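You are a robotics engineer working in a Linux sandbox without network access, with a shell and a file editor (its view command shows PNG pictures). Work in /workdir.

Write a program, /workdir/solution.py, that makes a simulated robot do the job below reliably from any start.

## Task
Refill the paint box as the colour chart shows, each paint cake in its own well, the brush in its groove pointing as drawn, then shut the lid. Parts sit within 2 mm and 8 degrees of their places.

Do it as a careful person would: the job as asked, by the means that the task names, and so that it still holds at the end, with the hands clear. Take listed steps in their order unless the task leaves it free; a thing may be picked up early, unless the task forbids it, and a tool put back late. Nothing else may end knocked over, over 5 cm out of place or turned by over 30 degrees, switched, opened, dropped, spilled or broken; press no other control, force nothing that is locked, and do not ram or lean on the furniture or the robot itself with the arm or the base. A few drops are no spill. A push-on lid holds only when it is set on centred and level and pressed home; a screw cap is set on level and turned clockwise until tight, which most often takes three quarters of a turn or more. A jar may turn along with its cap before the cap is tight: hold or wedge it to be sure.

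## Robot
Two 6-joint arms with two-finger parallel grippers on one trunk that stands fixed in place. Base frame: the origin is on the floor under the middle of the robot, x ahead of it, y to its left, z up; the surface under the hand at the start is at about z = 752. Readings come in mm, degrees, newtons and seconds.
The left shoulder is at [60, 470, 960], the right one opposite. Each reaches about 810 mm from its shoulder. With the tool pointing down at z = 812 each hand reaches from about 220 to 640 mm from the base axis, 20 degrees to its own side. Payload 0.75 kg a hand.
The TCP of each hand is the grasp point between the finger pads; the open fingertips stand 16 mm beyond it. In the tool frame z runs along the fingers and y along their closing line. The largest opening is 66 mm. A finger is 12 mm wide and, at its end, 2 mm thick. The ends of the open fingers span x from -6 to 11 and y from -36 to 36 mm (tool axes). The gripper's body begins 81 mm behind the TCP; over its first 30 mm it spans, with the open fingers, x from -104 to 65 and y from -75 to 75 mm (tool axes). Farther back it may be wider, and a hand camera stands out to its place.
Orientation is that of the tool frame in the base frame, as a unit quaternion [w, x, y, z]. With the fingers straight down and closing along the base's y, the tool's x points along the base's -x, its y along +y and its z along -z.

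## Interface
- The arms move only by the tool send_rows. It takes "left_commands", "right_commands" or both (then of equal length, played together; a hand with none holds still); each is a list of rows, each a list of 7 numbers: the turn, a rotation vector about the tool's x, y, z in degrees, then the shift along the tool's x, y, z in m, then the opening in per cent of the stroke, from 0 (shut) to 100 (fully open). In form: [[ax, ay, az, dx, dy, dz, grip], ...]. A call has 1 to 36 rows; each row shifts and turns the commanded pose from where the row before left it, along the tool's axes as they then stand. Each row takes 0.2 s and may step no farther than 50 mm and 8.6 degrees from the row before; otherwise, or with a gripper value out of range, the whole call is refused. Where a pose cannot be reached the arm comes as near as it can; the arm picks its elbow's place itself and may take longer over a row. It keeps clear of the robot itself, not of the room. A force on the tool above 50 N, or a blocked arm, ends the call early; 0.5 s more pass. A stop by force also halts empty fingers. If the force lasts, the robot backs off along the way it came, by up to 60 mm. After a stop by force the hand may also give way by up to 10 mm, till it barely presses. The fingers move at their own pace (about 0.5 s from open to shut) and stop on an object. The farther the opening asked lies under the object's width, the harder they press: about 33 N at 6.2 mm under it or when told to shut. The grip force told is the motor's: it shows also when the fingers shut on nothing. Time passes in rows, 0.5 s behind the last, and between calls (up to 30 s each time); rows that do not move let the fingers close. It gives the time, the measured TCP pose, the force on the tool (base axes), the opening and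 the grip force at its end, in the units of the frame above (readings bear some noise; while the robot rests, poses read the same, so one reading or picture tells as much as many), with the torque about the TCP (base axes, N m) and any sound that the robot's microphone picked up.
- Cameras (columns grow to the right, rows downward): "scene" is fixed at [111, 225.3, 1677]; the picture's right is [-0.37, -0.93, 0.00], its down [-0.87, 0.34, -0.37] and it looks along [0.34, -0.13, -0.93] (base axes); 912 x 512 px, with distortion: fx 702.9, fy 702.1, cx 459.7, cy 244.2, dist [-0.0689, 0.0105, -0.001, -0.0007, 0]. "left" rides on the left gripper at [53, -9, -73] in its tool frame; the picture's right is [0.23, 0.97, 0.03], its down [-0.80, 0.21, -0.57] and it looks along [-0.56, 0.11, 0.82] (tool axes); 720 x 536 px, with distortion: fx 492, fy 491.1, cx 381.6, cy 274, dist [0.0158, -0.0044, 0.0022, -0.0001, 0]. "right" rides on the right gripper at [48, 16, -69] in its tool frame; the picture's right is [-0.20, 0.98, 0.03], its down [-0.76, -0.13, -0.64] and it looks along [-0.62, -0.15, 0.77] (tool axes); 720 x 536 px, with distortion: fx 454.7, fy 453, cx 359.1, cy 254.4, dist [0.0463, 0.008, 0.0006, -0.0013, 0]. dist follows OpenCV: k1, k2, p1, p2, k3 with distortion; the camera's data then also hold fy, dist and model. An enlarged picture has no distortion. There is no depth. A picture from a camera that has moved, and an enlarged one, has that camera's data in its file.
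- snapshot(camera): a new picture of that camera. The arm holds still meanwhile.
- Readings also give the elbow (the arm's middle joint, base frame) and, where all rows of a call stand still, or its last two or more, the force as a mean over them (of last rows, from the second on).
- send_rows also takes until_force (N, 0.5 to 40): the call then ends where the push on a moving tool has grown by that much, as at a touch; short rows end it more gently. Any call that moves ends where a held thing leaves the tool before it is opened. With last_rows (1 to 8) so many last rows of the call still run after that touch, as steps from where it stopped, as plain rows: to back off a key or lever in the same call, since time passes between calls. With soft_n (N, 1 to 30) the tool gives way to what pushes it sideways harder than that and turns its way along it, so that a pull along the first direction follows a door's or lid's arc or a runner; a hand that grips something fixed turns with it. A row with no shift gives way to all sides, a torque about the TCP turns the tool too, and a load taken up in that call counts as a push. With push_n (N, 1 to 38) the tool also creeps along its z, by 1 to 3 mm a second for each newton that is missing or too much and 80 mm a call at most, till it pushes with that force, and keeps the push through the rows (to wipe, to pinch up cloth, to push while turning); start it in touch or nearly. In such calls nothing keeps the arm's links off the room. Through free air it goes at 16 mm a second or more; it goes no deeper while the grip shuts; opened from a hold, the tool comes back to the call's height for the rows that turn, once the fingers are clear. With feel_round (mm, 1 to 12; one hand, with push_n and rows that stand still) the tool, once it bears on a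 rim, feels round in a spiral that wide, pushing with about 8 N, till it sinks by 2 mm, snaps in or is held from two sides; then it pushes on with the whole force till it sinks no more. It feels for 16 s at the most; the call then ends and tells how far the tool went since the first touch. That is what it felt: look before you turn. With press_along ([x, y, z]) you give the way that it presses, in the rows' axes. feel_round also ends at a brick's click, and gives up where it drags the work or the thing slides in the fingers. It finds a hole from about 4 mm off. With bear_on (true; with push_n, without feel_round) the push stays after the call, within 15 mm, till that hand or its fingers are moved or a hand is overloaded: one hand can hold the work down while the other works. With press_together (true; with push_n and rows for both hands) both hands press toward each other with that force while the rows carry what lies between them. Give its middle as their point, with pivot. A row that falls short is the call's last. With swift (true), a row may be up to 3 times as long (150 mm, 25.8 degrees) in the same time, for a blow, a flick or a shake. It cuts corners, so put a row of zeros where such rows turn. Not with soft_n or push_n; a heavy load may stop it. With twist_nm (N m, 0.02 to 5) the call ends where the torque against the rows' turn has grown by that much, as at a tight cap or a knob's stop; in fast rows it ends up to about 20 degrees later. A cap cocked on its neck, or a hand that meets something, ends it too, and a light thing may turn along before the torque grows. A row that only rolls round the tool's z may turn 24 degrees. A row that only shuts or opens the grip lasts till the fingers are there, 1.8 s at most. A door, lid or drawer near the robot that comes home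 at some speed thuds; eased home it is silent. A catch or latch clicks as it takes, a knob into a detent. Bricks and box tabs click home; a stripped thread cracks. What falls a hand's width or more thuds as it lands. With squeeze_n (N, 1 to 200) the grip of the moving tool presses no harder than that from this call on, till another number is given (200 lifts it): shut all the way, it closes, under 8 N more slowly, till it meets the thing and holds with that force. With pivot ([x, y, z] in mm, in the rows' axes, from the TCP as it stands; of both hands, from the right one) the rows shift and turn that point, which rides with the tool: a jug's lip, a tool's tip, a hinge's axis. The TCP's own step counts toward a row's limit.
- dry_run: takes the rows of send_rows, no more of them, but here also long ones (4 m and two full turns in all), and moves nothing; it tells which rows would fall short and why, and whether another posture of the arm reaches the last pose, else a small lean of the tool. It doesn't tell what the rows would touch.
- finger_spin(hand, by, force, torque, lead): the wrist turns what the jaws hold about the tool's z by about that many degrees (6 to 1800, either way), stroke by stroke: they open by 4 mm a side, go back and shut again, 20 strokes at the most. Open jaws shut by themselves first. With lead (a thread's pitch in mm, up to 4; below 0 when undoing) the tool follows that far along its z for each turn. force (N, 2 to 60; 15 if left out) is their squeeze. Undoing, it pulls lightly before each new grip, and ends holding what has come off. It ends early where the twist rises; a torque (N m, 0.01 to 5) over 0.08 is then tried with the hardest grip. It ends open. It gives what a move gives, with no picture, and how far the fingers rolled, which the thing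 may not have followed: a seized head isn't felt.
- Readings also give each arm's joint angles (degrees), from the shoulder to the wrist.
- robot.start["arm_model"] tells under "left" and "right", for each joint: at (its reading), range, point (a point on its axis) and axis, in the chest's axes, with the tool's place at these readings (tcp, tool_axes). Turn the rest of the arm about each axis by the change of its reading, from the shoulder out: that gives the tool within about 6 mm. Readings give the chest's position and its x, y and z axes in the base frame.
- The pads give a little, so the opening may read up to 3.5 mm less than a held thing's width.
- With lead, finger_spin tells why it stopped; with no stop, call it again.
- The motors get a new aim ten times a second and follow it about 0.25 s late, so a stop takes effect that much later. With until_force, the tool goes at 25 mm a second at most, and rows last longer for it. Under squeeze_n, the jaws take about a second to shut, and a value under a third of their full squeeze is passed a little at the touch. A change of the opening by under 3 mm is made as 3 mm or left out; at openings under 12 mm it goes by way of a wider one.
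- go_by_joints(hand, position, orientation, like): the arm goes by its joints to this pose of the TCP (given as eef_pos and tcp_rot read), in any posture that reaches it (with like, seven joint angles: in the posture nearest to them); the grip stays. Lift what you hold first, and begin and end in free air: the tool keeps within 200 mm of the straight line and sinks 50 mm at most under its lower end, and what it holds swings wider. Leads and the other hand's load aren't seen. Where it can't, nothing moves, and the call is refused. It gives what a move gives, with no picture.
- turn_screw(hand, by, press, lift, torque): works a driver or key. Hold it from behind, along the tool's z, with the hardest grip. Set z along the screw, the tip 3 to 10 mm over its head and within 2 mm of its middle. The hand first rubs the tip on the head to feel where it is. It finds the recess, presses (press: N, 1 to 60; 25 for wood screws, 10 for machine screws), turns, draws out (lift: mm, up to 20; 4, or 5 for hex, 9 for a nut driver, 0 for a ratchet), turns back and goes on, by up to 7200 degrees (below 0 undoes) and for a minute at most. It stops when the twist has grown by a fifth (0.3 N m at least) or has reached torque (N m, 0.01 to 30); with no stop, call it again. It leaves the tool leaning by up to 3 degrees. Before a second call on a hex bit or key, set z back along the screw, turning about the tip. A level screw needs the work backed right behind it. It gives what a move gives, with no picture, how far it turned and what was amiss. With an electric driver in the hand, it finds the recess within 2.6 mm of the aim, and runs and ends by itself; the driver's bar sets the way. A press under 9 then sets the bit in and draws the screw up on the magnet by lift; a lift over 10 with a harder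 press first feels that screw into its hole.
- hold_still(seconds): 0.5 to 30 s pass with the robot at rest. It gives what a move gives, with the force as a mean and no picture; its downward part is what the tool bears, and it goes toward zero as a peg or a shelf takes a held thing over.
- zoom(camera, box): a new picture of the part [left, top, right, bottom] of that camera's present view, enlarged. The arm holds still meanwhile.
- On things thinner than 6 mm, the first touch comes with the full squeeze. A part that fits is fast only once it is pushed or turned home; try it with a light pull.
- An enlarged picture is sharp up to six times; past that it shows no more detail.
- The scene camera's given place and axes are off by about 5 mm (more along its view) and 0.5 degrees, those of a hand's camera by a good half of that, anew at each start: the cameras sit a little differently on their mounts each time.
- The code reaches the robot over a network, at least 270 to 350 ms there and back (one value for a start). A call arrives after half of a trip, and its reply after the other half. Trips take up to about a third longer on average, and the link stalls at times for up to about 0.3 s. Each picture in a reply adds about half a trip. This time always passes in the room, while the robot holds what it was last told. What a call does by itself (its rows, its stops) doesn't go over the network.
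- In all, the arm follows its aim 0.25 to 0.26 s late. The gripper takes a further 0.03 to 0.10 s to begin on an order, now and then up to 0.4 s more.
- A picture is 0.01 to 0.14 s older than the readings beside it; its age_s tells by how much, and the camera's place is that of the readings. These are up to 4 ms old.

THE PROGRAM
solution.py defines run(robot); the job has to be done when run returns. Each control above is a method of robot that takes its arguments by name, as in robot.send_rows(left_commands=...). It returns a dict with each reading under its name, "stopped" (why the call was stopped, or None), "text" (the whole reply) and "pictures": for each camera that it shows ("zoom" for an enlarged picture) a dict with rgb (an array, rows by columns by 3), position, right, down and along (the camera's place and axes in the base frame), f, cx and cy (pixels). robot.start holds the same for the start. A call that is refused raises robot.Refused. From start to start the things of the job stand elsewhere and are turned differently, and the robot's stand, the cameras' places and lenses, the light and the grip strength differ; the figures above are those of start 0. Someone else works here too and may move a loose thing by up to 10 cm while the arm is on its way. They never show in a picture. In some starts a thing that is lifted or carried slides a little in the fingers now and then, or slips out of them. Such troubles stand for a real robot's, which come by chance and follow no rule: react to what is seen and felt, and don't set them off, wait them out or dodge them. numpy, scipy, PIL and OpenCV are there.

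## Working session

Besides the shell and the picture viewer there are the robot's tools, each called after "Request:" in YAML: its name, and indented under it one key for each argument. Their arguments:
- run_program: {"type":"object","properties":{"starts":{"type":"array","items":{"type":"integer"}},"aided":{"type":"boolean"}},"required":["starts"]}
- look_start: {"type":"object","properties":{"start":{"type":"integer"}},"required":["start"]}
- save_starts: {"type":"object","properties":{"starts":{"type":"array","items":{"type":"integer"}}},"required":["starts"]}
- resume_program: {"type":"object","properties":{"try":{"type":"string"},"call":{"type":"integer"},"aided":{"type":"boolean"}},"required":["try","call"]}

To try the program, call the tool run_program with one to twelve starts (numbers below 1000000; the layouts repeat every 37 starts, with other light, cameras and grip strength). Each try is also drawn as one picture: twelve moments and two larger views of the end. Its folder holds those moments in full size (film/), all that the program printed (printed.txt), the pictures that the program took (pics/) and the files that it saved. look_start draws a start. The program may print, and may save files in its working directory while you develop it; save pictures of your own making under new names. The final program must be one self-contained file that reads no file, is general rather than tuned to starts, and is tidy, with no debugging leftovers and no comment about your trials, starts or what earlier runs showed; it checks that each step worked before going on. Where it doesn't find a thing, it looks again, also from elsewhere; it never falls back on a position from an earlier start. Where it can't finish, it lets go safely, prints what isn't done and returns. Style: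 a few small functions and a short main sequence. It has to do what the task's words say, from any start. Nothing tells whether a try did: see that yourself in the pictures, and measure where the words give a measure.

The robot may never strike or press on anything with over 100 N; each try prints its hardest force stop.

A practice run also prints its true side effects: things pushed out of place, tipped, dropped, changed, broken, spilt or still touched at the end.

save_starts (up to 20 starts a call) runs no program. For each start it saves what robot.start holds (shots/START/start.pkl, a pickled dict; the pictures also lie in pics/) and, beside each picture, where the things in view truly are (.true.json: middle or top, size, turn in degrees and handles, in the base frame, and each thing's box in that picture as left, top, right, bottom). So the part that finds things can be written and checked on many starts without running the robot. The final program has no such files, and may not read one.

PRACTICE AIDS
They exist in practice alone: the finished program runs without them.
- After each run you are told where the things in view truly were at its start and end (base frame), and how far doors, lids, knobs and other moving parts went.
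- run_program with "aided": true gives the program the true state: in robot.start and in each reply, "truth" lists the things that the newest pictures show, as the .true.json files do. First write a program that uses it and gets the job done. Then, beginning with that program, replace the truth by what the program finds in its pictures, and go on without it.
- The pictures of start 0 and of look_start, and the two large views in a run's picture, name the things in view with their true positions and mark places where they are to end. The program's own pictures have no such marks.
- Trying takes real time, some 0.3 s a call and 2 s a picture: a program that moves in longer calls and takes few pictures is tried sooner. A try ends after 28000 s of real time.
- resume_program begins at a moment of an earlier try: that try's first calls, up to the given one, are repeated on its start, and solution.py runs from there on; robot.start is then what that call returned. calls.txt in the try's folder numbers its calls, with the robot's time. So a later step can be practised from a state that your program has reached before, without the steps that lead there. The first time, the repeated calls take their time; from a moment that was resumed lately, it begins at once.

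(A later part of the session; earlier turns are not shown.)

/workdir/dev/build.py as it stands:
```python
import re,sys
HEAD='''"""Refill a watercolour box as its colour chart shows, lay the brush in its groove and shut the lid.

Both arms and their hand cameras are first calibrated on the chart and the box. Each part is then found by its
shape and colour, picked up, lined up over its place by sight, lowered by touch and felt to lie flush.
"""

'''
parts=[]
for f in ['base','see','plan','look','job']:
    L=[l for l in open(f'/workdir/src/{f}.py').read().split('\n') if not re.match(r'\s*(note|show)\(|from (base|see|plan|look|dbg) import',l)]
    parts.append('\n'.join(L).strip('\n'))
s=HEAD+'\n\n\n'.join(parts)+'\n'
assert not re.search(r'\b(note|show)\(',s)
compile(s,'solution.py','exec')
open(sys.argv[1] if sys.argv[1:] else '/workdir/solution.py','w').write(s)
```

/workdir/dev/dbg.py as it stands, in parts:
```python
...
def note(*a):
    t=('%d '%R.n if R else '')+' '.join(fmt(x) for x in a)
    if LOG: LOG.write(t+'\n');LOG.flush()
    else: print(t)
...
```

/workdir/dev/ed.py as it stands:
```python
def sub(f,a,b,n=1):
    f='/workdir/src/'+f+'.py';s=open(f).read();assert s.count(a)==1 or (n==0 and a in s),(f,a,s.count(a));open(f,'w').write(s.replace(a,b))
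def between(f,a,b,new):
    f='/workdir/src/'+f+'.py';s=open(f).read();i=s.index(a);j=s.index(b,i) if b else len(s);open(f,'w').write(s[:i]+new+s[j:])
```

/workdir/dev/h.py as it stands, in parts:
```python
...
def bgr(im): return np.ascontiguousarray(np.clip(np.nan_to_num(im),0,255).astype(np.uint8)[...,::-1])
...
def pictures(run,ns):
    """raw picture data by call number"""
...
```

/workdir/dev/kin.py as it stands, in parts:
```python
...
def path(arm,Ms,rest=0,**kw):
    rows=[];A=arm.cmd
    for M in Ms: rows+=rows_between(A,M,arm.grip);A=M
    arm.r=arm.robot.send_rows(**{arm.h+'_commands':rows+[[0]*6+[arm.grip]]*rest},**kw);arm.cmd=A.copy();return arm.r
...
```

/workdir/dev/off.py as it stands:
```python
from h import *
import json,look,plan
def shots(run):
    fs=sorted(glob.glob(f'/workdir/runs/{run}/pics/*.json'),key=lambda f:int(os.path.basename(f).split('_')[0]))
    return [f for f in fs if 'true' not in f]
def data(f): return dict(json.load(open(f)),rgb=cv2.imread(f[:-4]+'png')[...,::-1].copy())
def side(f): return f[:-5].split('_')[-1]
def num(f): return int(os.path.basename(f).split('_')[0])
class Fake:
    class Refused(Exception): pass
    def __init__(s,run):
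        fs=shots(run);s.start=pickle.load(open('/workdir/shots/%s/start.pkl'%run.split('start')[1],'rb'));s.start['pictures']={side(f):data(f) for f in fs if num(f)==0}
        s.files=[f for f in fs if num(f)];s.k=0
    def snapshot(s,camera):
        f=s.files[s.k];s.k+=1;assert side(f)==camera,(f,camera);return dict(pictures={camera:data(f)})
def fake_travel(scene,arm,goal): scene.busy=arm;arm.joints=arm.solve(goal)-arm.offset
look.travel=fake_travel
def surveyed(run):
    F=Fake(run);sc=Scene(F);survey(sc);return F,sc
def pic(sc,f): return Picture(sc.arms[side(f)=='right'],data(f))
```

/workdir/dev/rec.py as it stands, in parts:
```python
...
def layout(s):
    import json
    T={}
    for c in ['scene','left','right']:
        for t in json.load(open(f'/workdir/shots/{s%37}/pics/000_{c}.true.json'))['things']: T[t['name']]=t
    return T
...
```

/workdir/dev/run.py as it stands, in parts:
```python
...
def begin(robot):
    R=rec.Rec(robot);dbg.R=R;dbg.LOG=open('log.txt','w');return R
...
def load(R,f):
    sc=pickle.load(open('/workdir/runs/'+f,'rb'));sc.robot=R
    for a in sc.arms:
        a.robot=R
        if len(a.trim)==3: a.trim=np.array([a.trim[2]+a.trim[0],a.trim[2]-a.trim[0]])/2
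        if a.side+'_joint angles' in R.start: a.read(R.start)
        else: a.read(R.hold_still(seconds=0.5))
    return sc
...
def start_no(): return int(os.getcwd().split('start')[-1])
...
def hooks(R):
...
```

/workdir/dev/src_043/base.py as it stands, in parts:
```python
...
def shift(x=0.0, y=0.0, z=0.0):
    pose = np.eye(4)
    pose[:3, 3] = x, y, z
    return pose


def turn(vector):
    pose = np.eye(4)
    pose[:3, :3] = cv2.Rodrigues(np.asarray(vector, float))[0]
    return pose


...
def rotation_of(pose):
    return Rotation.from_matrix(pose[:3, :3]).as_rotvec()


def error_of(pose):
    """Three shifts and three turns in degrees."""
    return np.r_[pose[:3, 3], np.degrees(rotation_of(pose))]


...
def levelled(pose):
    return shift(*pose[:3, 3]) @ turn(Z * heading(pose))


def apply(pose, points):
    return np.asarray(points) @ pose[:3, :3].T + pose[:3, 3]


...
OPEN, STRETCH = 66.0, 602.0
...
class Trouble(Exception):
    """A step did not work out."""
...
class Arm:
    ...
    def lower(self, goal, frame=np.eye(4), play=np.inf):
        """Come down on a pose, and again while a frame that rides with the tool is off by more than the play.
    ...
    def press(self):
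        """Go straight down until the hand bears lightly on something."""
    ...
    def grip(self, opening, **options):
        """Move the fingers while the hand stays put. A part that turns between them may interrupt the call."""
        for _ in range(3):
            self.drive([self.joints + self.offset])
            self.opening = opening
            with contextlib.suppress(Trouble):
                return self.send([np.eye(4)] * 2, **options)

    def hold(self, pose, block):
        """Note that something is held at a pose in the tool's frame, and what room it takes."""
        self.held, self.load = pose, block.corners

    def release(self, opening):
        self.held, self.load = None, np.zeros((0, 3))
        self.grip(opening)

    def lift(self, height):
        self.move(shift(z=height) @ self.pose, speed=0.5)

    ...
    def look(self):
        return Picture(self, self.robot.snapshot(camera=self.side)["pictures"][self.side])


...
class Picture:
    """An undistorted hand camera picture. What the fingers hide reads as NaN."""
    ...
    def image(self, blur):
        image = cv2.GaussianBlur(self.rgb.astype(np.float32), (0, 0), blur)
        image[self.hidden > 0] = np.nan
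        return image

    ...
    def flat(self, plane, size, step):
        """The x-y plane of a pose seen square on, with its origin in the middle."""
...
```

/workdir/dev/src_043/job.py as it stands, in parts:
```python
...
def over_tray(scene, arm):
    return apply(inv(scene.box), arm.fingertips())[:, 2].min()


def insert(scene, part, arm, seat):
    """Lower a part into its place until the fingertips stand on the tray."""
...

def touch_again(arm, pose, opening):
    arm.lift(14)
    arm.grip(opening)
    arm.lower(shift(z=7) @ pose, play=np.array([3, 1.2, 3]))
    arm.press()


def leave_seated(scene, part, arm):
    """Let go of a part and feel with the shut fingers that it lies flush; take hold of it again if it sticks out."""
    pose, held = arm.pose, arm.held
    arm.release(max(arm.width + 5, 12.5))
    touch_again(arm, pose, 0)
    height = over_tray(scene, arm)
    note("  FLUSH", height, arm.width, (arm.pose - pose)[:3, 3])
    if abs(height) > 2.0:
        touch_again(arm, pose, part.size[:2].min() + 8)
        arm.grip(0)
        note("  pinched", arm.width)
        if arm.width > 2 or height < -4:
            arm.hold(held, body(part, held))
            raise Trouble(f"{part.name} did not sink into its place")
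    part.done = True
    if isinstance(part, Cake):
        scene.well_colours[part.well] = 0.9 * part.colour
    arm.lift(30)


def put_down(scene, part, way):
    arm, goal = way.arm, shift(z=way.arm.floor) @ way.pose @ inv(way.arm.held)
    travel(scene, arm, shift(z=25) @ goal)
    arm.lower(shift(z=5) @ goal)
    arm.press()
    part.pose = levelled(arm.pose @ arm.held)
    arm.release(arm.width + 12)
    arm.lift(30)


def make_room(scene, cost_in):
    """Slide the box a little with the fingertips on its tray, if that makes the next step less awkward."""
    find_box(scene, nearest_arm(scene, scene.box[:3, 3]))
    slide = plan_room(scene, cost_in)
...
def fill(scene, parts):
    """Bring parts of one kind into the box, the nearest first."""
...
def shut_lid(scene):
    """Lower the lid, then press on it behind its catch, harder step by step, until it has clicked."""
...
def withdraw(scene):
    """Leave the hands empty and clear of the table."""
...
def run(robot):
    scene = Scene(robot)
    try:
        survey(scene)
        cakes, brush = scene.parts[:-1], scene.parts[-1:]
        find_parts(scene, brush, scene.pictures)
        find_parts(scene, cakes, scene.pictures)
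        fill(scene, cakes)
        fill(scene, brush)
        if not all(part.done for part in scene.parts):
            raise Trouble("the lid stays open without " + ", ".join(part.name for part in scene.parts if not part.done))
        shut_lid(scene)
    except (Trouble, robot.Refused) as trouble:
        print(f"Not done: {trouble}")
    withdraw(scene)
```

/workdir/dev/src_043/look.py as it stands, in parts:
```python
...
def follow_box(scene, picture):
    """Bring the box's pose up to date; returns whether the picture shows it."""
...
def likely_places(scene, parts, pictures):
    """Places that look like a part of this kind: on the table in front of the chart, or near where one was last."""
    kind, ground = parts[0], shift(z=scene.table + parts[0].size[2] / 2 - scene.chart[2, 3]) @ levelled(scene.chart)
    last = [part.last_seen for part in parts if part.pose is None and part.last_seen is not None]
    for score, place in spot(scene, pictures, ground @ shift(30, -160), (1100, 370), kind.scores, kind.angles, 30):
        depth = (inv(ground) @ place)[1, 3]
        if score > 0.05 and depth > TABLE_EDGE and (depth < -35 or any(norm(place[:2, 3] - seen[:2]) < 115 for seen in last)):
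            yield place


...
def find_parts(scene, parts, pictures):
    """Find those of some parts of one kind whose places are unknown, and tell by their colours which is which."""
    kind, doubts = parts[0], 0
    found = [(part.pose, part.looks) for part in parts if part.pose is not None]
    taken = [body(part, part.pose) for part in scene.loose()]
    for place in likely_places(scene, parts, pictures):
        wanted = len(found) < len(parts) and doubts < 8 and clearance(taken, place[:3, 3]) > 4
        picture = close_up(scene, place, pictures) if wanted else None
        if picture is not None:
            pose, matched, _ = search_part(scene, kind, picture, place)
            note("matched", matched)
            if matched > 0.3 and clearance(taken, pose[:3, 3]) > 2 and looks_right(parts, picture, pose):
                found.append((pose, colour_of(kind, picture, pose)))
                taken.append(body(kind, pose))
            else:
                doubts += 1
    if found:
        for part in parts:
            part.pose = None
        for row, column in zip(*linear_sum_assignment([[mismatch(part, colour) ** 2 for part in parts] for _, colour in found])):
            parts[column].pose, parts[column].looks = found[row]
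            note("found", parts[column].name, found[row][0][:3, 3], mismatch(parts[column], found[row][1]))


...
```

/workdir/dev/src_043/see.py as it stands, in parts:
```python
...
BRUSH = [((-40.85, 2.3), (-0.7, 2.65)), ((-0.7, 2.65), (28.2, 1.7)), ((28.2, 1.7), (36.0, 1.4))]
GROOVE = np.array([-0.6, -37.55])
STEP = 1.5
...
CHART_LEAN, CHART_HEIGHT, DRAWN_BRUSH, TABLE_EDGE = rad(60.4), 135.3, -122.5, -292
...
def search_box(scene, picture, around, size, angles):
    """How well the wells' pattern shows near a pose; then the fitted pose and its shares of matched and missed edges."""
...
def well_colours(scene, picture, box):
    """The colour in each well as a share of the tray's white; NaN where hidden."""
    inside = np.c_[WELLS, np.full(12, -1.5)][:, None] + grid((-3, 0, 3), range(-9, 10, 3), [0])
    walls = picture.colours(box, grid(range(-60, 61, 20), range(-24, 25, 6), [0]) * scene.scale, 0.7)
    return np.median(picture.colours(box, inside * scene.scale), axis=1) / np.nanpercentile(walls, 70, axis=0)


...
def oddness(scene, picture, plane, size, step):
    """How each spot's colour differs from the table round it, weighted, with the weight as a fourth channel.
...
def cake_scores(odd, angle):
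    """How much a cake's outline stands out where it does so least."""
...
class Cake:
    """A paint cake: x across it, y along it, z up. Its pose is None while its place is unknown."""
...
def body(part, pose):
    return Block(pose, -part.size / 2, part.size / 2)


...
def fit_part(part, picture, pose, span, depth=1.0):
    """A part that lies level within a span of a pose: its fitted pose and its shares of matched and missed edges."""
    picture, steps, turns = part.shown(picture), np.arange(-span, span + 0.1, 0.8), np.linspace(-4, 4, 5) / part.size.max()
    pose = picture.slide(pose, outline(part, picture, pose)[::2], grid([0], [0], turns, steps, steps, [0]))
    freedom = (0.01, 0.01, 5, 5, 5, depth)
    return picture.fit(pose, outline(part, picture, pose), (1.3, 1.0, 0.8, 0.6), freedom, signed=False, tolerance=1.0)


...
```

View /workdir/v.png

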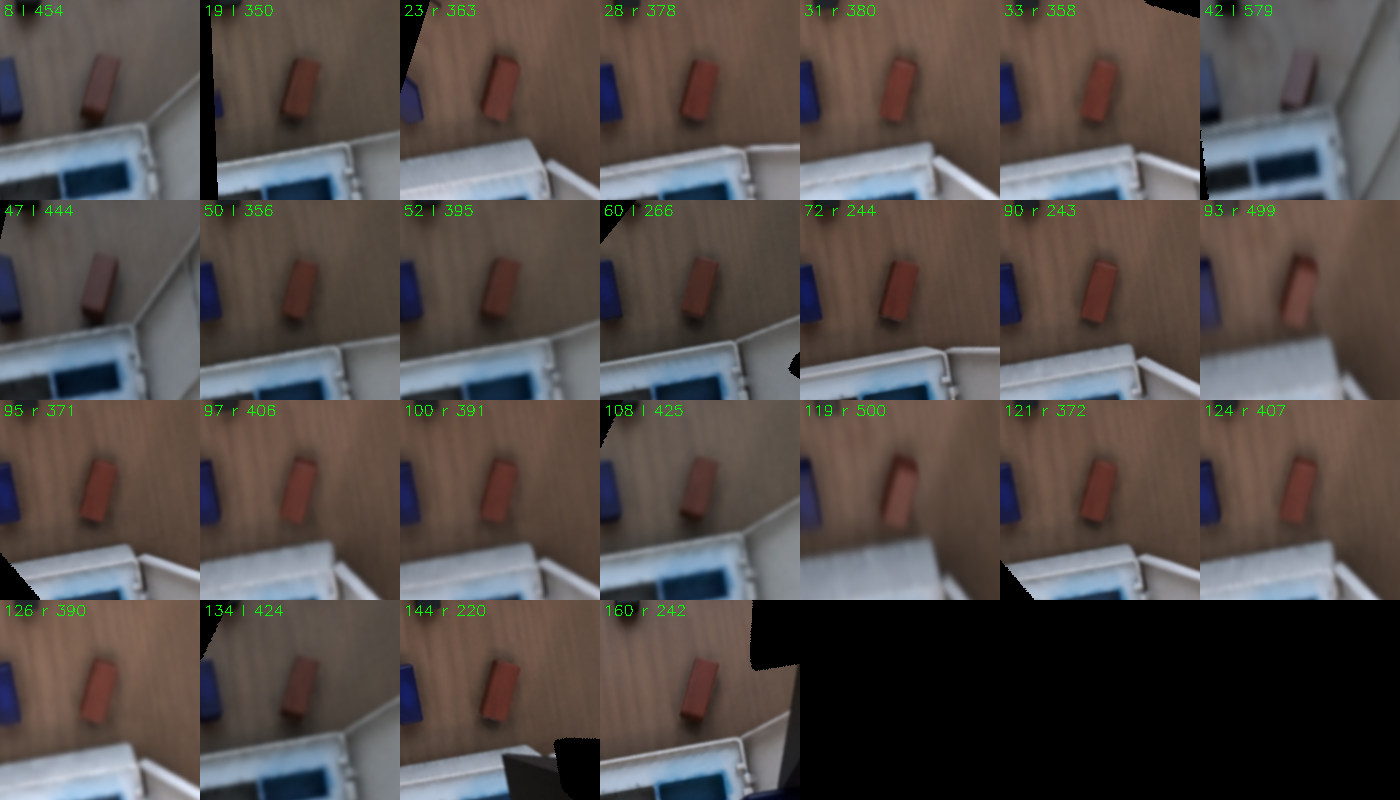

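```bash
cd /workdir; cat > t72.py <<'E'
import sys;sys.path.insert(0,'dev')
from off import *
for m in(look,see,base): m.note=lambda *a:None
OUT={}
def keep(run,sc,pics):
    K=sc.parts[0];ground = shift(z=sc.table + K.size[2] / 2 - sc.chart[2, 3]) @ levelled(sc.chart);plane=ground@shift(30,-160)
    total=sum(oddness(sc,p,plane,(1100,370),STEP*sc.scale) for p in pics);t=rec.layout(int(run.split('start')[1].split('_')[0]))
    OUT[run]=(total,sc.scale,{n:apply(inv(plane),t[n+' paint cake']['centre'])[:2] for n in N if n+' paint cake' in t});Picture.image.cache_clear()
for s in (377,370,372,373,374,375):
    F,sc=surveyed(f'043_start{s}');keep(f'043_start{s}',sc,sc.pictures)
    P=sc.pictures;sc.pictures=[]
    for a in sc.arms: a.robot=a.reply=None
    pickle.dump(sc,open(f'runs/043_start{s}/surveyed.pkl','wb'))
    if s==377: keep('043_start377_b',sc,[pic(sc,f) for f in F.files if 93<=num(f)<=113])
runs={f.split('start')[1].split('/')[0]:f for f in sorted(glob.glob('runs/*/scene_found.pkl')) if '/026' not in f}
for f in runs.values():
    run=f.split('/')[1];sc=pickle.load(open(f,'rb'));n=[int(l.split()[0]) for l in open(f'runs/{run}/log.txt') if ' survey' in l][0];pics=[]
    for k,(c,d,mv,T) in pictures(run,set(range(n+1))).items():
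        a=sc.arms[c=='right'];a.width=mv[c+'_grip_width'];pics.append(Picture(a,d))
    keep(run,sc,pics)
pickle.dump(OUT,open('odd.pkl','wb'));print(len(OUT))
E
time python t72.py; cat > t73.py <<'E'
import sys;sys.path.insert(0,'dev')
from h import *
O=pickle.load(open('odd.pkl','rb'));res=[]
for run,(total,scale,T) in O.items():
    step=STEP*scale;odd=total[...,:3]/(total[...,3:]+1e-6);raw=np.array([cake_scores(odd,a) for a in Cake.angles]).max(0)
    unrest = np.where(total[..., 3] > 0, np.minimum(norm(odd, axis=2), 0.12), 0.12)
    best=raw*(cv2.blur(1 - unrest / 0.12, (29, 29), borderType=cv2.BORDER_CONSTANT) / 0.55)
    off = np.dstack(np.meshgrid(*[(np.arange(n) - (n - 1) / 2) * step for n in best.shape[::-1]]));false=[];got={}
    for k in range(80):
        _,s,_,(x,y)=cv2.minMaxLoc(best);cv2.circle(best,(x,y),9,-1,-1);d=off[y,x,1]-160
        hit=[n for n,p in T.items() if norm(p-off[y,x])<20]
        if hit: got.setdefault(hit[0],(s,raw[y,x],k,len(false)))
        elif TABLE_EDGE<d<-35: false.append(s)
    w=min(got,key=lambda n:got[n][0]);res.append((got[w][0],'%s %d/%d %s score %.3f raw %.3f rank %d false before %d'%(run,len(got),len(T),w,*got[w]),(np.array(false)>.02).sum()))
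for r in sorted(res)[:16]: print(*r[1:])
E
python t73.py
```

```text
47
043_start377_b 12/12 light brown score 0.106 raw 0.168 rank 33 false before 6 14
043_start377 12/12 light brown score 0.114 raw 0.187 rank 33 false before 8 14
032_start23 12/12 dark brown score 0.126 raw 0.163 rank 23 false before 5 26
032_start18 12/12 light brown score 0.128 raw 0.183 rank 27 false before 8 20
041_start170 12/12 light brown score 0.130 raw 0.210 rank 25 false before 5 12
025_start29 12/12 light brown score 0.131 raw 0.194 rank 27 false before 5 14
043_start370 12/12 dark brown score 0.132 raw 0.181 rank 23 false before 6 9
037_start47 12/12 light brown score 0.138 raw 0.354 rank 23 false before 5 20
031_start8 12/12 light brown score 0.139 raw 0.183 rank 21 false before 6 14
032_start17 12/12 light brown score 0.144 raw 0.220 rank 23 false before 5 13
037_start72 12/12 dark brown score 0.145 raw 0.194 rank 20 false before 5 16
027_start24 12/12 ochre score 0.148 raw 0.296 rank 20 false before 6 14
041_start167 12/12 dark brown score 0.148 raw 0.197 rank 22 false before 5 28
041_start181 12/12 dark brown score 0.151 raw 0.274 rank 22 false before 4 12
041_start176 12/12 light brown score 0.154 raw 0.259 rank 20 false before 4 25
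043_start374 12/12 dark brown score 0.161 raw 0.210 rank 19 false before 5 11
real	1m47.122s
user	1m47.037s
sys	0m1.520s
```

```bash
cd /workdir; cat > /tmp/e.py <<'E'
import sys;sys.path.insert(0,'dev')
from ed import *
sub('look','kind.scores, kind.angles, 30)','kind.scores, kind.angles, 120)')
sub('look','doubts < 8','doubts < 14')
sub('job','''        fill(scene, cakes)
        fill(scene, brush)
''','''        for parts in (cakes, cakes, brush, brush):  # the second round takes up what the first has left
            fill(scene, parts)
''')
E
python /tmp/e.py; cat > dev/verify.py <<'E'
from off import *
for m in(look,see,base): m.note=lambda *a:None
ims=[]
for d in sorted(sum([glob.glob(f'/workdir/runs/{r}*') for r in sys.argv[1:]],[])):
    run=os.path.basename(d)
    if os.path.exists(d+'/surveyed.pkl'): sc=pickle.load(open(d+'/surveyed.pkl','rb'))
    else:
        F,sc=surveyed(run);sc.pictures=[]
        for a in sc.arms: a.robot=a.reply=None
        pickle.dump(sc,open(d+'/surveyed.pkl','wb'))
    sc.well_colours=np.array([.9*p.colour for p in sc.parts[:12]]);best=None;b0=sc.box
    for f in shots(run)[::-1][:7]:
        p=pic(sc,f);u,b,m,mi=search_box(sc,p,levelled(b0),(420,380),range(-40,41,8))
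        if m>.3 and u<.2 and (best is None or m>best[0]+.15): best=(m,p,b,f)
    if best is None: print(run,'no picture');continue
    m,p,sc.box,f=best;follow_box(sc,p);B=sc.parts[-1];p.hidden[:]=0;p.image.cache_clear()
    q,mm,_=fit_part(B,p,sc.box@shift(z=-B.size[2]/2-1.5)@B.seat,6,.7);e=error_of(inv(sc.box@shift(*B.seat[:3,3]))@q@inv(turn(rotation_of(B.seat))))
    C=np.array([error_of(inv(sc.box@c.seat)@fit_part(c,p,sc.box@shift(z=-c.size[2]-.7)@c.seat,1.6,.3)[0]) for c in sc.parts[:12]])
    print(run,num(f),'box match %.2f'%m,'brush dx %.1f dy %.1f yaw %.1f'%tuple(e[[0,1,5]]),'cakes max dx %.1f dy %.1f yaw %.1f'%tuple(abs(C[:,[0,1,5]]).max(0)))
    im=bgr(p.flat(sc.box@shift(y=-4),np.array([150.1,102.1])*sc.scale,.3*sc.scale)[::-1]);cv2.putText(im,run[9:],(3,15),0,.6,(0,0,255),2);ims.append(im)
ims+=[0*ims[0]]*(-len(ims)%3);cv2.imwrite('/workdir/v.png',np.vstack([np.hstack(ims[i:i+3]) for i in range(0,len(ims),3)]))
E
python dev/verify.py 043
```

```text
043_start370 782 box match 0.84 brush dx 0.2 dy 0.6 yaw -1.4 cakes max dx 2.5 dy 2.3 yaw 10.2
043_start372 752 box match 0.67 brush dx 1.1 dy -0.7 yaw 0.5 cakes max dx 2.0 dy 1.7 yaw 8.0
043_start373 860 box match 0.58 brush dx -0.7 dy -1.4 yaw 0.8 cakes max dx 2.5 dy 3.1 yaw 8.4
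043_start374 795 box match 0.69 brush dx 0.1 dy -1.3 yaw 0.9 cakes max dx 1.7 dy 2.6 yaw 8.4
043_start375 809 box match 0.81 brush dx 1.3 dy -1.7 yaw 0.7 cakes max dx 1.3 dy 2.4 yaw 11.9
043_start377 690 box match 0.83 brush dx -0.7 dy -3.3 yaw 1.4 cakes max dx 2.2 dy 1.8 yaw 0.6
```

View /workdir/v.png

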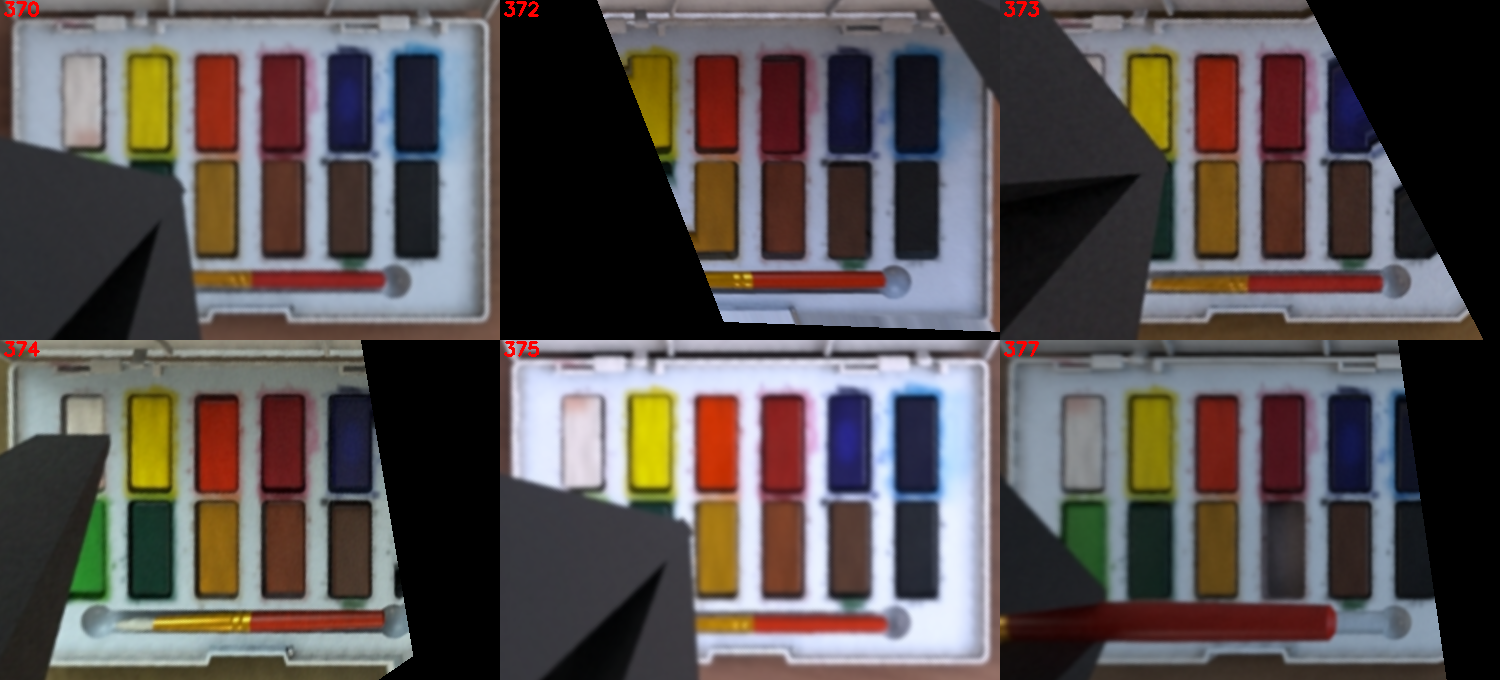

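```bash
cd /workdir; cat > /tmp/e.py <<'E'
import sys;sys.path.insert(0,'dev')
from ed import *
between('job','def touch_again','def put_down','''def touch_again(arm, pose, opening):
    arm.grip(opening)
    arm.lower(shift(z=7) @ pose, play=np.array([3, 1.2, 3]))
    arm.press()


def feel_flush(scene, part, arm, pose, held):
    """Feel with the shut fingers that a part lies flush with the tray; take hold of it again if it sticks out."""
    touch_again(arm, pose, 0)
    height = over_tray(scene, arm)
    note("  FLUSH", height, arm.width, (arm.pose - pose)[:3, 3])
    if abs(height) > 2.0:
        arm.lift(14)
        touch_again(arm, pose, part.size[:2].min() + 8)
        arm.grip(0)
        note("  pinched", arm.width)
        if arm.width > 2 or height < -4:
            arm.hold(held, body(part, held))
            raise Trouble(f"{part.name} did not sink into its place")


def seen_in_groove(scene, brush, picture):
    if not follow_box(scene, picture):
        return False
    seat = scene.box @ shift(z=-GROOVE_DEPTH) @ brush.seat
    pose, matched, _ = fit_part(brush, picture, seat, 6, 0.3)
    note("  GROOVE", error_of(inv(seat) @ pose), matched)
    return matched > 0.15 and (abs(error_of(inv(seat) @ pose)[[1, 5]]) < (2, 2.5)).all()


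def leave_seated(scene, part, arm):
    """Let go of a part and make sure that it has sunk into its place: the brush by sight, as a touch may shift it."""
    pose, held = arm.pose, arm.held
    arm.release(max(arm.width + 5, 12.5))
    arm.lift(14)
    if isinstance(part, Cake) or not seen_in_groove(scene, part, arm.look()):
        feel_flush(scene, part, arm, pose, held)
    part.done = True
    if isinstance(part, Cake):
        scene.well_colours[part.well] = 0.9 * part.colour
    arm.lift(30)
    arm.opening = OPEN


''')
sub('see','GROOVE = np.array([-0.6, -37.55])','GROOVE, GROOVE_DEPTH = np.array([-0.6, -37.55]), 4.3')
E
python /tmp/e.py; cat > solution.py <<'E'
import sys;sys.path[:0]=['/workdir/src','/workdir/dev']
from run import *
def run(robot):
    R=begin(robot);scene=load(R,'041_start%d/scene_cakes.pkl'%start_no());hooks(R);job.fill(scene,scene.parts[-1:]);job.shut_lid(scene);withdraw(scene)
    print(*[l[:110] for l in open('log.txt') if any(k in l for k in('GROOVE','PRESSED','BRUSHSEEN','RESULT','FLUSH'))])
E
grep "SAVED cakes" runs/041_start64/log.txt runs/041_start176/log.txt; grep -n -i -E "stop|left the" runs/043_start37[34]/calls.txt | head -5
```

```text
runs/041_start64/log.txt:747 SAVED cakes
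runs/041_start176/log.txt:741 SAVED cakes
```

Request:
resume_program:
  try: "041_start167"
  call: 626
  aided: true

```text
start 167: the program ran to its end; ended at 1267 s after 56 calls; force stops 0; side effects: none; picture: runs/045_start167/film.png
truly, at the start (base frame, mm): watercolour paint box middle [304.0, 271.0, 766.0], turned -147.0 degrees; light green paint cake middle [340.0, -45.0, 761.0], turned -148.0 degrees; white paint cake middle [350.0, -139.0, 761.0], turned -6.0 degrees; dark green paint cake middle [434.0, 33.0, 761.0], turned 128.0 degrees; yellow paint cake middle [404.0, -59.0, 761.0], turned 11.0 degrees; ochre paint cake middle [357.0, 127.0, 761.0], turned 27.0 degrees; scarlet paint cake middle [345.0, 31.0, 761.0], turned 57.0 degrees; light brown paint cake middle [375.0, -13.0, 761.0], turned -17.0 degrees; crimson paint cake middle [372.0, -89.0, 761.0], turned 32.0 degrees; dark brown paint cake middle [473.0, -41.0, 761.0], turned 62.0 degrees; bright blue paint cake middle [422.0, -94.0, 761.0], turned -56.0 degrees; black paint cake middle [423.0, 101.0, 761.0], turned -21.0 degrees; dark blue paint cake middle [311.0, 50.0, 761.0], turned 133.0 degrees; pocket paintbrush middle [236.0, 438.0, 759.0], turned -117.0 degrees; colour chart middle [513.0, 245.0, 892.0], turned -77.0 degrees; paint box lid middle [262.0, 336.0, 814.0], turned to 122.0 degrees (shut 0.0, open 122.0)
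truly, at the end (base frame, mm): watercolour paint box middle [305.0, 273.0, 766.0], turned -147.0 degrees; paint box lid middle [307.0, 271.0, 780.0], turned to -0.0 degrees (shut 0.0, open 122.0); felt pen middle [514.0, 515.0, 764.0], turned -78.0 degrees; colour chart middle [513.0, 245.0, 892.0], turned -77.0 degrees; pencil middle [526.0, 549.0, 762.0], turned 17.0 degrees; bauble card middle [454.0, 655.0, 758.0], turned -72.0 degrees; rubber stamp middle [529.0, 688.0, 795.0], turned -86.0 degrees; plain gift card middle [444.0, 776.0, 758.0], turned -77.0 degrees
truly, parts that move: paint box lid turns from 0 (shut) to 122 (open) degrees: 122 at the start, -0 to 122 on the way, -0 at the end
24   PRESSED [-0.45 0.24 -3.35] -0.12 1.57 [-0.43 -0.38]
 29   GROOVE [1.58 1.32 -0.45 -0.00 0.00 0.49] 0.80
 30 RESULT the brush [-0.32 -0.36 14.00] yaw 1 tilt 45 box [306.0, 272.0, 766.0] -147
 34 BRUSHSEEN [-1.52 -38.59 -1.95] [-1.30 -38.22 -1.89]
```

```bash
cd /workdir && ls src dev && python dev/build.py && wc solution.py && cat dev/verify.py
```

```text
dev:
__pycache__
boxfit.py
build.py
cam.py
crop.py
dbg.py
drv_full.py
drv_full021.py
drv_groove.py
drv_lid.py
drv_lodged.py
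drv_side.py
drv_side2.py
ed.py
events.py
h.py
kin.py
off.py
plot.py
rec.py
run.py
solution_043.py
src_021
src_025
src_027
src_032
src_036
src_037
src_041
src_043
summ.py
verify.py
vis.py
vis2.py

src:
__pycache__
base.py
job.py
look.py
plan.py
see.py
 1554  9725 76295 solution.py
from off import *
for m in(look,see,base): m.note=lambda *a:None
ims=[]
for d in sorted(sum([glob.glob(f'/workdir/runs/{r}*') for r in sys.argv[1:]],[])):
    run=os.path.basename(d)
    if os.path.exists(d+'/surveyed.pkl'): sc=pickle.load(open(d+'/surveyed.pkl','rb'))
    else:
        F,sc=surveyed(run);sc.pictures=[]
        for a in sc.arms: a.robot=a.reply=None
        pickle.dump(sc,open(d+'/surveyed.pkl','wb'))
    sc.well_colours=np.array([.9*p.colour for p in sc.parts[:12]]);best=None;b0=sc.box
    for f in shots(run)[::-1][:7]:
        p=pic(sc,f);u,b,m,mi=search_box(sc,p,levelled(b0),(420,380),range(-40,41,8))
        if m>.3 and u<.2 and (best is None or m>best[0]+.15): best=(m,p,b,f)
    if best is None: print(run,'no picture');continue
    m,p,sc.box,f=best;follow_box(sc,p);B=sc.parts[-1];p.hidden[:]=0;p.image.cache_clear()
    q,mm,_=fit_part(B,p,sc.box@shift(z=-B.size[2]/2-1.5)@B.seat,6,.7);e=error_of(inv(sc.box@shift(*B.seat[:3,3]))@q@inv(turn(rotation_of(B.seat))))
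    C=np.array([error_of(inv(sc.box@c.seat)@fit_part(c,p,sc.box@shift(z=-c.size[2]-.7)@c.seat,1.6,.3)[0]) for c in sc.parts[:12]])
    print(run,num(f),'box match %.2f'%m,'brush dx %.1f dy %.1f yaw %.1f'%tuple(e[[0,1,5]]),'cakes max dx %.1f dy %.1f yaw %.1f'%tuple(abs(C[:,[0,1,5]]).max(0)))
    im=bgr(p.flat(sc.box@shift(y=-4),np.array([150.1,102.1])*sc.scale,.3*sc.scale)[::-1]);cv2.putText(im,run[9:],(3,15),0,.6,(0,0,255),2);ims.append(im)
ims+=[0*ims[0]]*(-len(ims)%3);cv2.imwrite('/workdir/v.png',np.vstack([np.hstack(ims[i:i+3]) for i in range(0,len(ims),3)]))
```

```bash
cd /workdir && cat src/job.py
```

```text
from look import *

# ---------------------------------------------------------------- handling

SQUEEZE = 25  # newtons
GAP = 2.4  # how far over the tray a part is lined up with its place


def track(scene, part, picture, span, depth):
    """Bring a lying part's pose up to date."""
    part.pose[2, 3] = scene.table + picture.arm.floor + part.size[2] / 2
    pose, matched, missed = fit_part(part, picture, part.pose, span, depth)
    clear = stands_out(part, picture, pose)
    note("  track", error_of(inv(part.pose) @ pose)[[0, 1, 2, 5]], matched, missed, mismatch(part, colour_of(part, picture, pose)), clear)
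    show("track", picture, (pose, outline(part, picture, pose)), scene=scene, part=part)
    if matched < max(0.15, (0.5 - 0.3 * clear) * missed) or clear < 0.08:
        raise Trouble(f"{part.name} is not where it was")
    part.pose = pose


def feel_table(scene, part, arm, grasp):
    """Set the open fingers down on the table on either side of a part, and note its height."""
    for _ in range(2):
        travel(scene, arm, shift(z=14 - part.bare) @ part.pose @ grasp)
        track(scene, part, arm.look(), 5, 0.3)
        arm.lower(shift(z=4.5 - part.bare) @ part.pose @ grasp, inv(grasp), np.array([2, 2, 3]))
        arm.press()
        felt = arm.fingertips()[:, 2].min() - scene.table - 0.4
        note("  felt", felt, arm.floor, error_of(inv(part.pose) @ arm.pose @ inv(grasp)))
        if felt < arm.floor + 4.5:
            arm.floor = felt
            return
    raise Trouble(f"the fingers did not get down beside {part.name}")


def on_its_side(part, arm):
    """Whether the shut fingers have a cake by its flat faces."""
    return isinstance(part, Cake) and abs(arm.width - part.size[2] + 0.5) < 1.8


def take(scene, part, way, regrips):
    """Pick a part up; returns whether as much of it is left bare below the fingertips as it needs to go into the box."""
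    arm, grasp, box = way.arm, inv(part.pose) @ way.pose @ way.hold, scene.box
    arm.opening = max(way.opening, 40)
    hover(scene, arm, part.pose @ grasp)
    picture, arm.opening = arm.look(), way.opening
    track(scene, part, picture, 9, 1)
    if follow_box(scene, picture) and norm((scene.box - box)[:2, 3]) > 12:
        raise Trouble("the paint box has moved")
    scene.box = box
    feel_table(scene, part, arm, grasp)
    for attempt in range(7):
        track(scene, part, arm.look(), 4, 0.1)
        if part.bare:
            arm.lower(part.pose @ grasp, inv(grasp), np.array([1.6, 1.6, 0.75]))
            if (arm.pose - part.pose @ grasp)[2, 3] > 1.5:
                continue
        arm.grip(0, squeeze_n=SQUEEZE)
        held = shift(*(inv(arm.pose) @ part.pose - inv(way.hold))[:3, 3] * [1, 0, 1]) @ inv(way.hold)
        note("  shut", arm.width, way.span, error_of(way.hold @ held)[:3])
        if abs(arm.width - way.span + 0.5) > 2:
            if on_its_side(part, arm):
                arm.hold(held, body(part, held))
            break
        neat = not part.bare or (abs((way.hold @ held)[:3, 3]) < (2.5, 2.5, 0.9)).all()
        if neat or attempt >= regrips:
            arm.hold(held, body(part, held))
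            arm.lift(30)
            arm.held = in_hand(part, arm.look(), held)
            return neat
        part.pose, grasp = levelled(arm.pose @ held), inv(levelled(arm.pose @ inv(way.hold))) @ arm.pose
        arm.grip(way.opening)
    raise Trouble(f"{part.name} was not gripped")


def in_hand(part, picture, held):
    """Where a part sits between the fingers."""
    picture = part.shown(picture)
    picture.hide_fingers()
    pose, along = picture.tool @ held, np.round(unit(held[0, :3] * [1, 1, 0]))
    edges = outline(part, picture, pose)
    slid = picture.slide(pose, edges, np.outer(np.arange(-2.1, 2.2, 0.3), np.r_[0, 0, 0, along]))
    fitted = picture.fit(slid, edges, (1.0, 0.8, 0.6), (0.2, 0.2, 1, 0.7, 0.7, 0.05), signed=False, tolerance=1.0)[0]
    note("  held", error_of(inv(pose) @ fitted), picture.width)
    show("held", picture, (fitted, edges), (pose, edges[::3]))
    return inv(picture.tool) @ fitted


def sight_seat(scene, part, arm, seat, trust=0.3):
    """How far the camera shows a held part from a pose in the box, in the box's axes."""
    picture, before = arm.look(), scene.box
    if not follow_box(scene, picture) or norm((scene.box - before)[:3, 3]) > 12:
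        raise Trouble("the paint box has moved")
    slip = error_of(inv(arm.held) @ in_hand(part, picture, arm.held))
    arm.held = arm.held @ shift(*trust * slip[:3])
    miss = error_of(inv(scene.box @ shift(*seat[:3, 3])) @ picture.tool @ arm.held @ inv(turn(rotation_of(seat))))
    note("  miss", miss)
    return miss


def over_tray(scene, arm):
    return apply(inv(scene.box), arm.fingertips())[:, 2].min()


def insert(scene, part, arm, seat):
    """Lower a part into its place until the fingertips stand on the tray."""
    seat = shift(z=GAP - body(part, seat).corners[:, 2].min()) @ seat
    hover(scene, arm, scene.box @ seat @ inv(arm.held))
    sight_seat(scene, part, arm, seat)
    travel(scene, arm, shift(z=9) @ scene.box @ seat @ inv(arm.held))
    sight_seat(scene, part, arm, seat)
    for attempt in range(10):
        start = shift(*-arm.drift) @ seat
        arm.lower(scene.box @ start @ inv(arm.held), arm.held @ inv(turn(rotation_of(seat))), part.play)
        if (abs(sight_seat(scene, part, arm, start)[[0, 1, 5]]) < np.r_[part.play[:2] + 0.15, 1.2] * 1.1**attempt).all():
            arm.press()
            miss = sight_seat(scene, part, arm, seat, trust=0)
            arm.drift = np.clip(arm.drift + 0.35 * miss[:2], -1.8, 1.8)
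            height = over_tray(scene, arm)
            note("  PRESSED", miss[:3], height, apply(inv(arm.pose @ arm.held), arm.fingertips())[:, 2].min() + part.size[2] / 2, arm.drift)
            if min(height, miss[2] + GAP + part.bare + 0.3) < 1.2 and (abs(miss[:2]) < part.slack).all():
                return
    raise Trouble(f"{part.name} could not be lined up")


def touch_again(arm, pose, opening):
    arm.grip(opening)
    arm.lower(shift(z=7) @ pose, play=np.array([3, 1.2, 3]))
    arm.press()


def feel_flush(scene, part, arm, pose, held):
    """Feel with the shut fingers that a part lies flush with the tray; take hold of it again if it sticks out."""
    touch_again(arm, pose, 0)
    height = over_tray(scene, arm)
    note("  FLUSH", height, arm.width, (arm.pose - pose)[:3, 3])
    if abs(height) > 2.0:
        arm.lift(14)
        touch_again(arm, pose, part.size[:2].min() + 8)
        arm.grip(0)
        note("  pinched", arm.width)
        if arm.width > 2 or height < -4:
            arm.hold(held, body(part, held))
            raise Trouble(f"{part.name} did not sink into its place")


def seen_in_groove(scene, brush, picture):
    if not follow_box(scene, picture):
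        return False
    seat = scene.box @ shift(z=-GROOVE_DEPTH) @ brush.seat
    pose, matched, _ = fit_part(brush, picture, seat, 6, 0.3)
    note("  GROOVE", error_of(inv(seat) @ pose), matched)
    return matched > 0.15 and (abs(error_of(inv(seat) @ pose)[[1, 5]]) < (2, 2.5)).all()


def leave_seated(scene, part, arm):
    """Let go of a part and make sure that it has sunk into its place: the brush by sight, as a touch may shift it."""
    pose, held = arm.pose, arm.held
    arm.release(max(arm.width + 5, 12.5))
    arm.lift(14)
    if isinstance(part, Cake) or not seen_in_groove(scene, part, arm.look()):
        feel_flush(scene, part, arm, pose, held)
    part.done = True
    if isinstance(part, Cake):
        scene.well_colours[part.well] = 0.9 * part.colour
    arm.lift(30)
    arm.opening = OPEN


def put_down(scene, part, way):
    arm, goal = way.arm, shift(z=way.arm.floor) @ way.pose @ inv(way.arm.held)
    travel(scene, arm, shift(z=25) @ goal)
    arm.lower(shift(z=5) @ goal)
    arm.press()
    part.pose = levelled(arm.pose @ arm.held)
    arm.release(arm.width + 12)
    arm.lift(30)


def make_room(scene, cost_in):
    """Slide the box a little with the fingertips on its tray, if that makes the next step less awkward."""
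    find_box(scene, nearest_arm(scene, scene.box[:3, 3]))
    slide = plan_room(scene, cost_in)
    note("ROOM", slide)
    if slide is None:
        return
    middle = scene.box[:3, 3]
    cost, arm, pose = plan_press(scene, middle, slide)
    if cost < np.inf:
        arm.opening = 0
        travel(scene, arm, shift(z=20) @ pose)
        arm.lower(shift(z=4) @ pose)
        arm.press()
        arm.push(slide=slide)
        arm.lift(30)
        scene.box = shift(*slide) @ scene.box
        find_box(scene, arm)
        note("  slid", scene.box[:3, 3] - middle)


def rise(scene, arm):
    """Draw the fingers straight up, clear of the box's tray and of what lies on the table."""
    arm.lift(max(5, scene.table + 50 - arm.fingertips()[:, 2].min()))


def let_go(scene, arm):
    """Set down whatever is still held right below the hand."""
    if arm.held is not None and arm.width > 2:
        arm.move(shift(z=min(0, scene.table + 35 - arm.fingertips()[:, 2].min())) @ arm.pose, speed=0.4)
        arm.press()
    arm.release(arm.width + 8)
    rise(scene, arm)


def recover(scene, part, way):
    """After a mishap: put a part that is still held back on the table, or else count it as missing."""
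    arm = way.arm
    for _ in range(3):
        if arm.held is not None and arm.width > 2:
            with contextlib.suppress(Trouble):
                rise(scene, arm)
                find_box(scene, arm)
                return put_down(scene, part, plan_rest(scene, part, way.kind, on_its_side(part, arm)))
    part.pose, part.last_seen = None, arm.pose[:3, 3]
    let_go(scene, arm)
    arm.opening = OPEN
    find_box(scene, nearest_arm(scene, scene.box[:3, 3]))


def carry(scene, part):
    """Take a part to its place in the box, or to a spot from which that is easier."""
    cost, taking, putting, home = plan_carry(scene, part)
    note("CARRY", part.name, cost, taking.arm.side, taking.span, np.degrees(taking.kind[2]), home, error_of(inv(part.pose) @ taking.pose)[3:], taking.cost, putting.cost)
    if cost + strayed(scene) > 12:
        make_room(scene, lambda moved: sum(min(way.cost for way in ways.values()) for ways in takes_and_puts(moved, part)))
        cost, taking, putting, home = plan_carry(scene, part)
    if cost == np.inf:
        return
    seat = inv(scene.box) @ putting.pose
    try:
        if take(scene, part, taking, 3 if home else 0) and home:
            insert(scene, part, taking.arm, seat)
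            leave_seated(scene, part, taking.arm)
        else:
            put_down(scene, part, plan_rest(scene, part, taking.kind) if home else putting)
    except Trouble as trouble:
        print(f"Trying again: {trouble}")
        note("TROUBLE", trouble)
        show("trouble", taking.arm.look(), scene=scene, part=part)
        recover(scene, part, taking)


def fill(scene, parts):
    """Bring parts of one kind into the box, the nearest first."""
    tries = collections.Counter()
    while todo := [part for part in parts if not part.done and tries[part] < 6]:
        missing = [part for part in todo if part.pose is None]
        if missing:
            search(scene, [part for part in parts if not part.done])
            tries.update(3 * [part for part in missing if part.pose is None])
        else:
            part = min(todo, key=lambda part: (tries[part] // 2, norm((part.pose - scene.box)[:3, 3])))
            tries[part] += 1
            carry(scene, part)


def lower_lid(scene):
    """Lead the lid down between the open fingers, and look whether it is down."""
    for _ in range(4):
        make_room(scene, lambda moved: plan_sweep(moved)[0])
        box, (cost, arm, poses) = scene.box, plan_sweep(scene)
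        note("SWEEP", cost)
        if cost == np.inf or (inv(levelled(scene.chart)) @ box)[1, 3] < TABLE_EDGE + 30:
            continue
        arm.opening = SWEEP_OPENING
        travel(scene, arm, shift(z=45) @ poses[0])
        follow_box(scene, arm.look())
        if norm((scene.box - box)[:2, 3]) < 8:
            arm.lower(poses[0])
            arm.drive([arm.solve(pose) for pose in poses])
            arm.lift(60)
            if find_lid(scene, arm):
                scene.lid = 0.0
                return
    raise Trouble("the lid could not be lowered")


def shut_lid(scene):
    """Lower the lid, then press on it behind its catch, harder step by step, until it has clicked."""
    before = scene.clicks()
    lower_lid(scene)
    for distance in (75, 79, 82):
        _, arm, pose = plan_press(scene, apply(scene.lid_frame(0), np.array([0, distance, -5.7]) * scene.scale))
        arm.opening = 0
        travel(scene, arm, shift(z=30) @ pose)
        arm.lower(shift(z=7) @ pose, play=np.array([2.5, 2.5, 4]))
        with contextlib.suppress(Trouble):
            arm.press()
            for force in range(8, 39, 6):
                if scene.clicks() == before:
                    arm.push_harder(force, 6)
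                    note("  pressed", force, arm.clicks, (arm.pose - pose)[:3, 3])
        arm.lift(40)
        arm.opening = OPEN
        if find_lid(scene, arm) and scene.clicks() > before:
            return
    raise Trouble("the lid did not click shut")


def withdraw(scene):
    """Leave the hands empty and clear of the table."""
    for _ in range(3):
        with contextlib.suppress(Trouble):
            if scene.busy is not None:
                if scene.busy.held is not None:
                    let_go(scene, scene.busy)
                park(scene, scene.busy)


def run(robot):
    scene = Scene(robot)
    try:
        survey(scene)
        cakes, brush = scene.parts[:-1], scene.parts[-1:]
        find_parts(scene, brush, scene.pictures)
        find_parts(scene, cakes, scene.pictures)
        for parts in (cakes, cakes, brush, brush):  # the second round takes up what the first has left
            fill(scene, parts)
        if not all(part.done for part in scene.parts):
            raise Trouble("the lid stays open without " + ", ".join(part.name for part in scene.parts if not part.done))
        shut_lid(scene)
    except (Trouble, robot.Refused) as trouble:
        print(f"Not done: {trouble}")
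    withdraw(scene)
```

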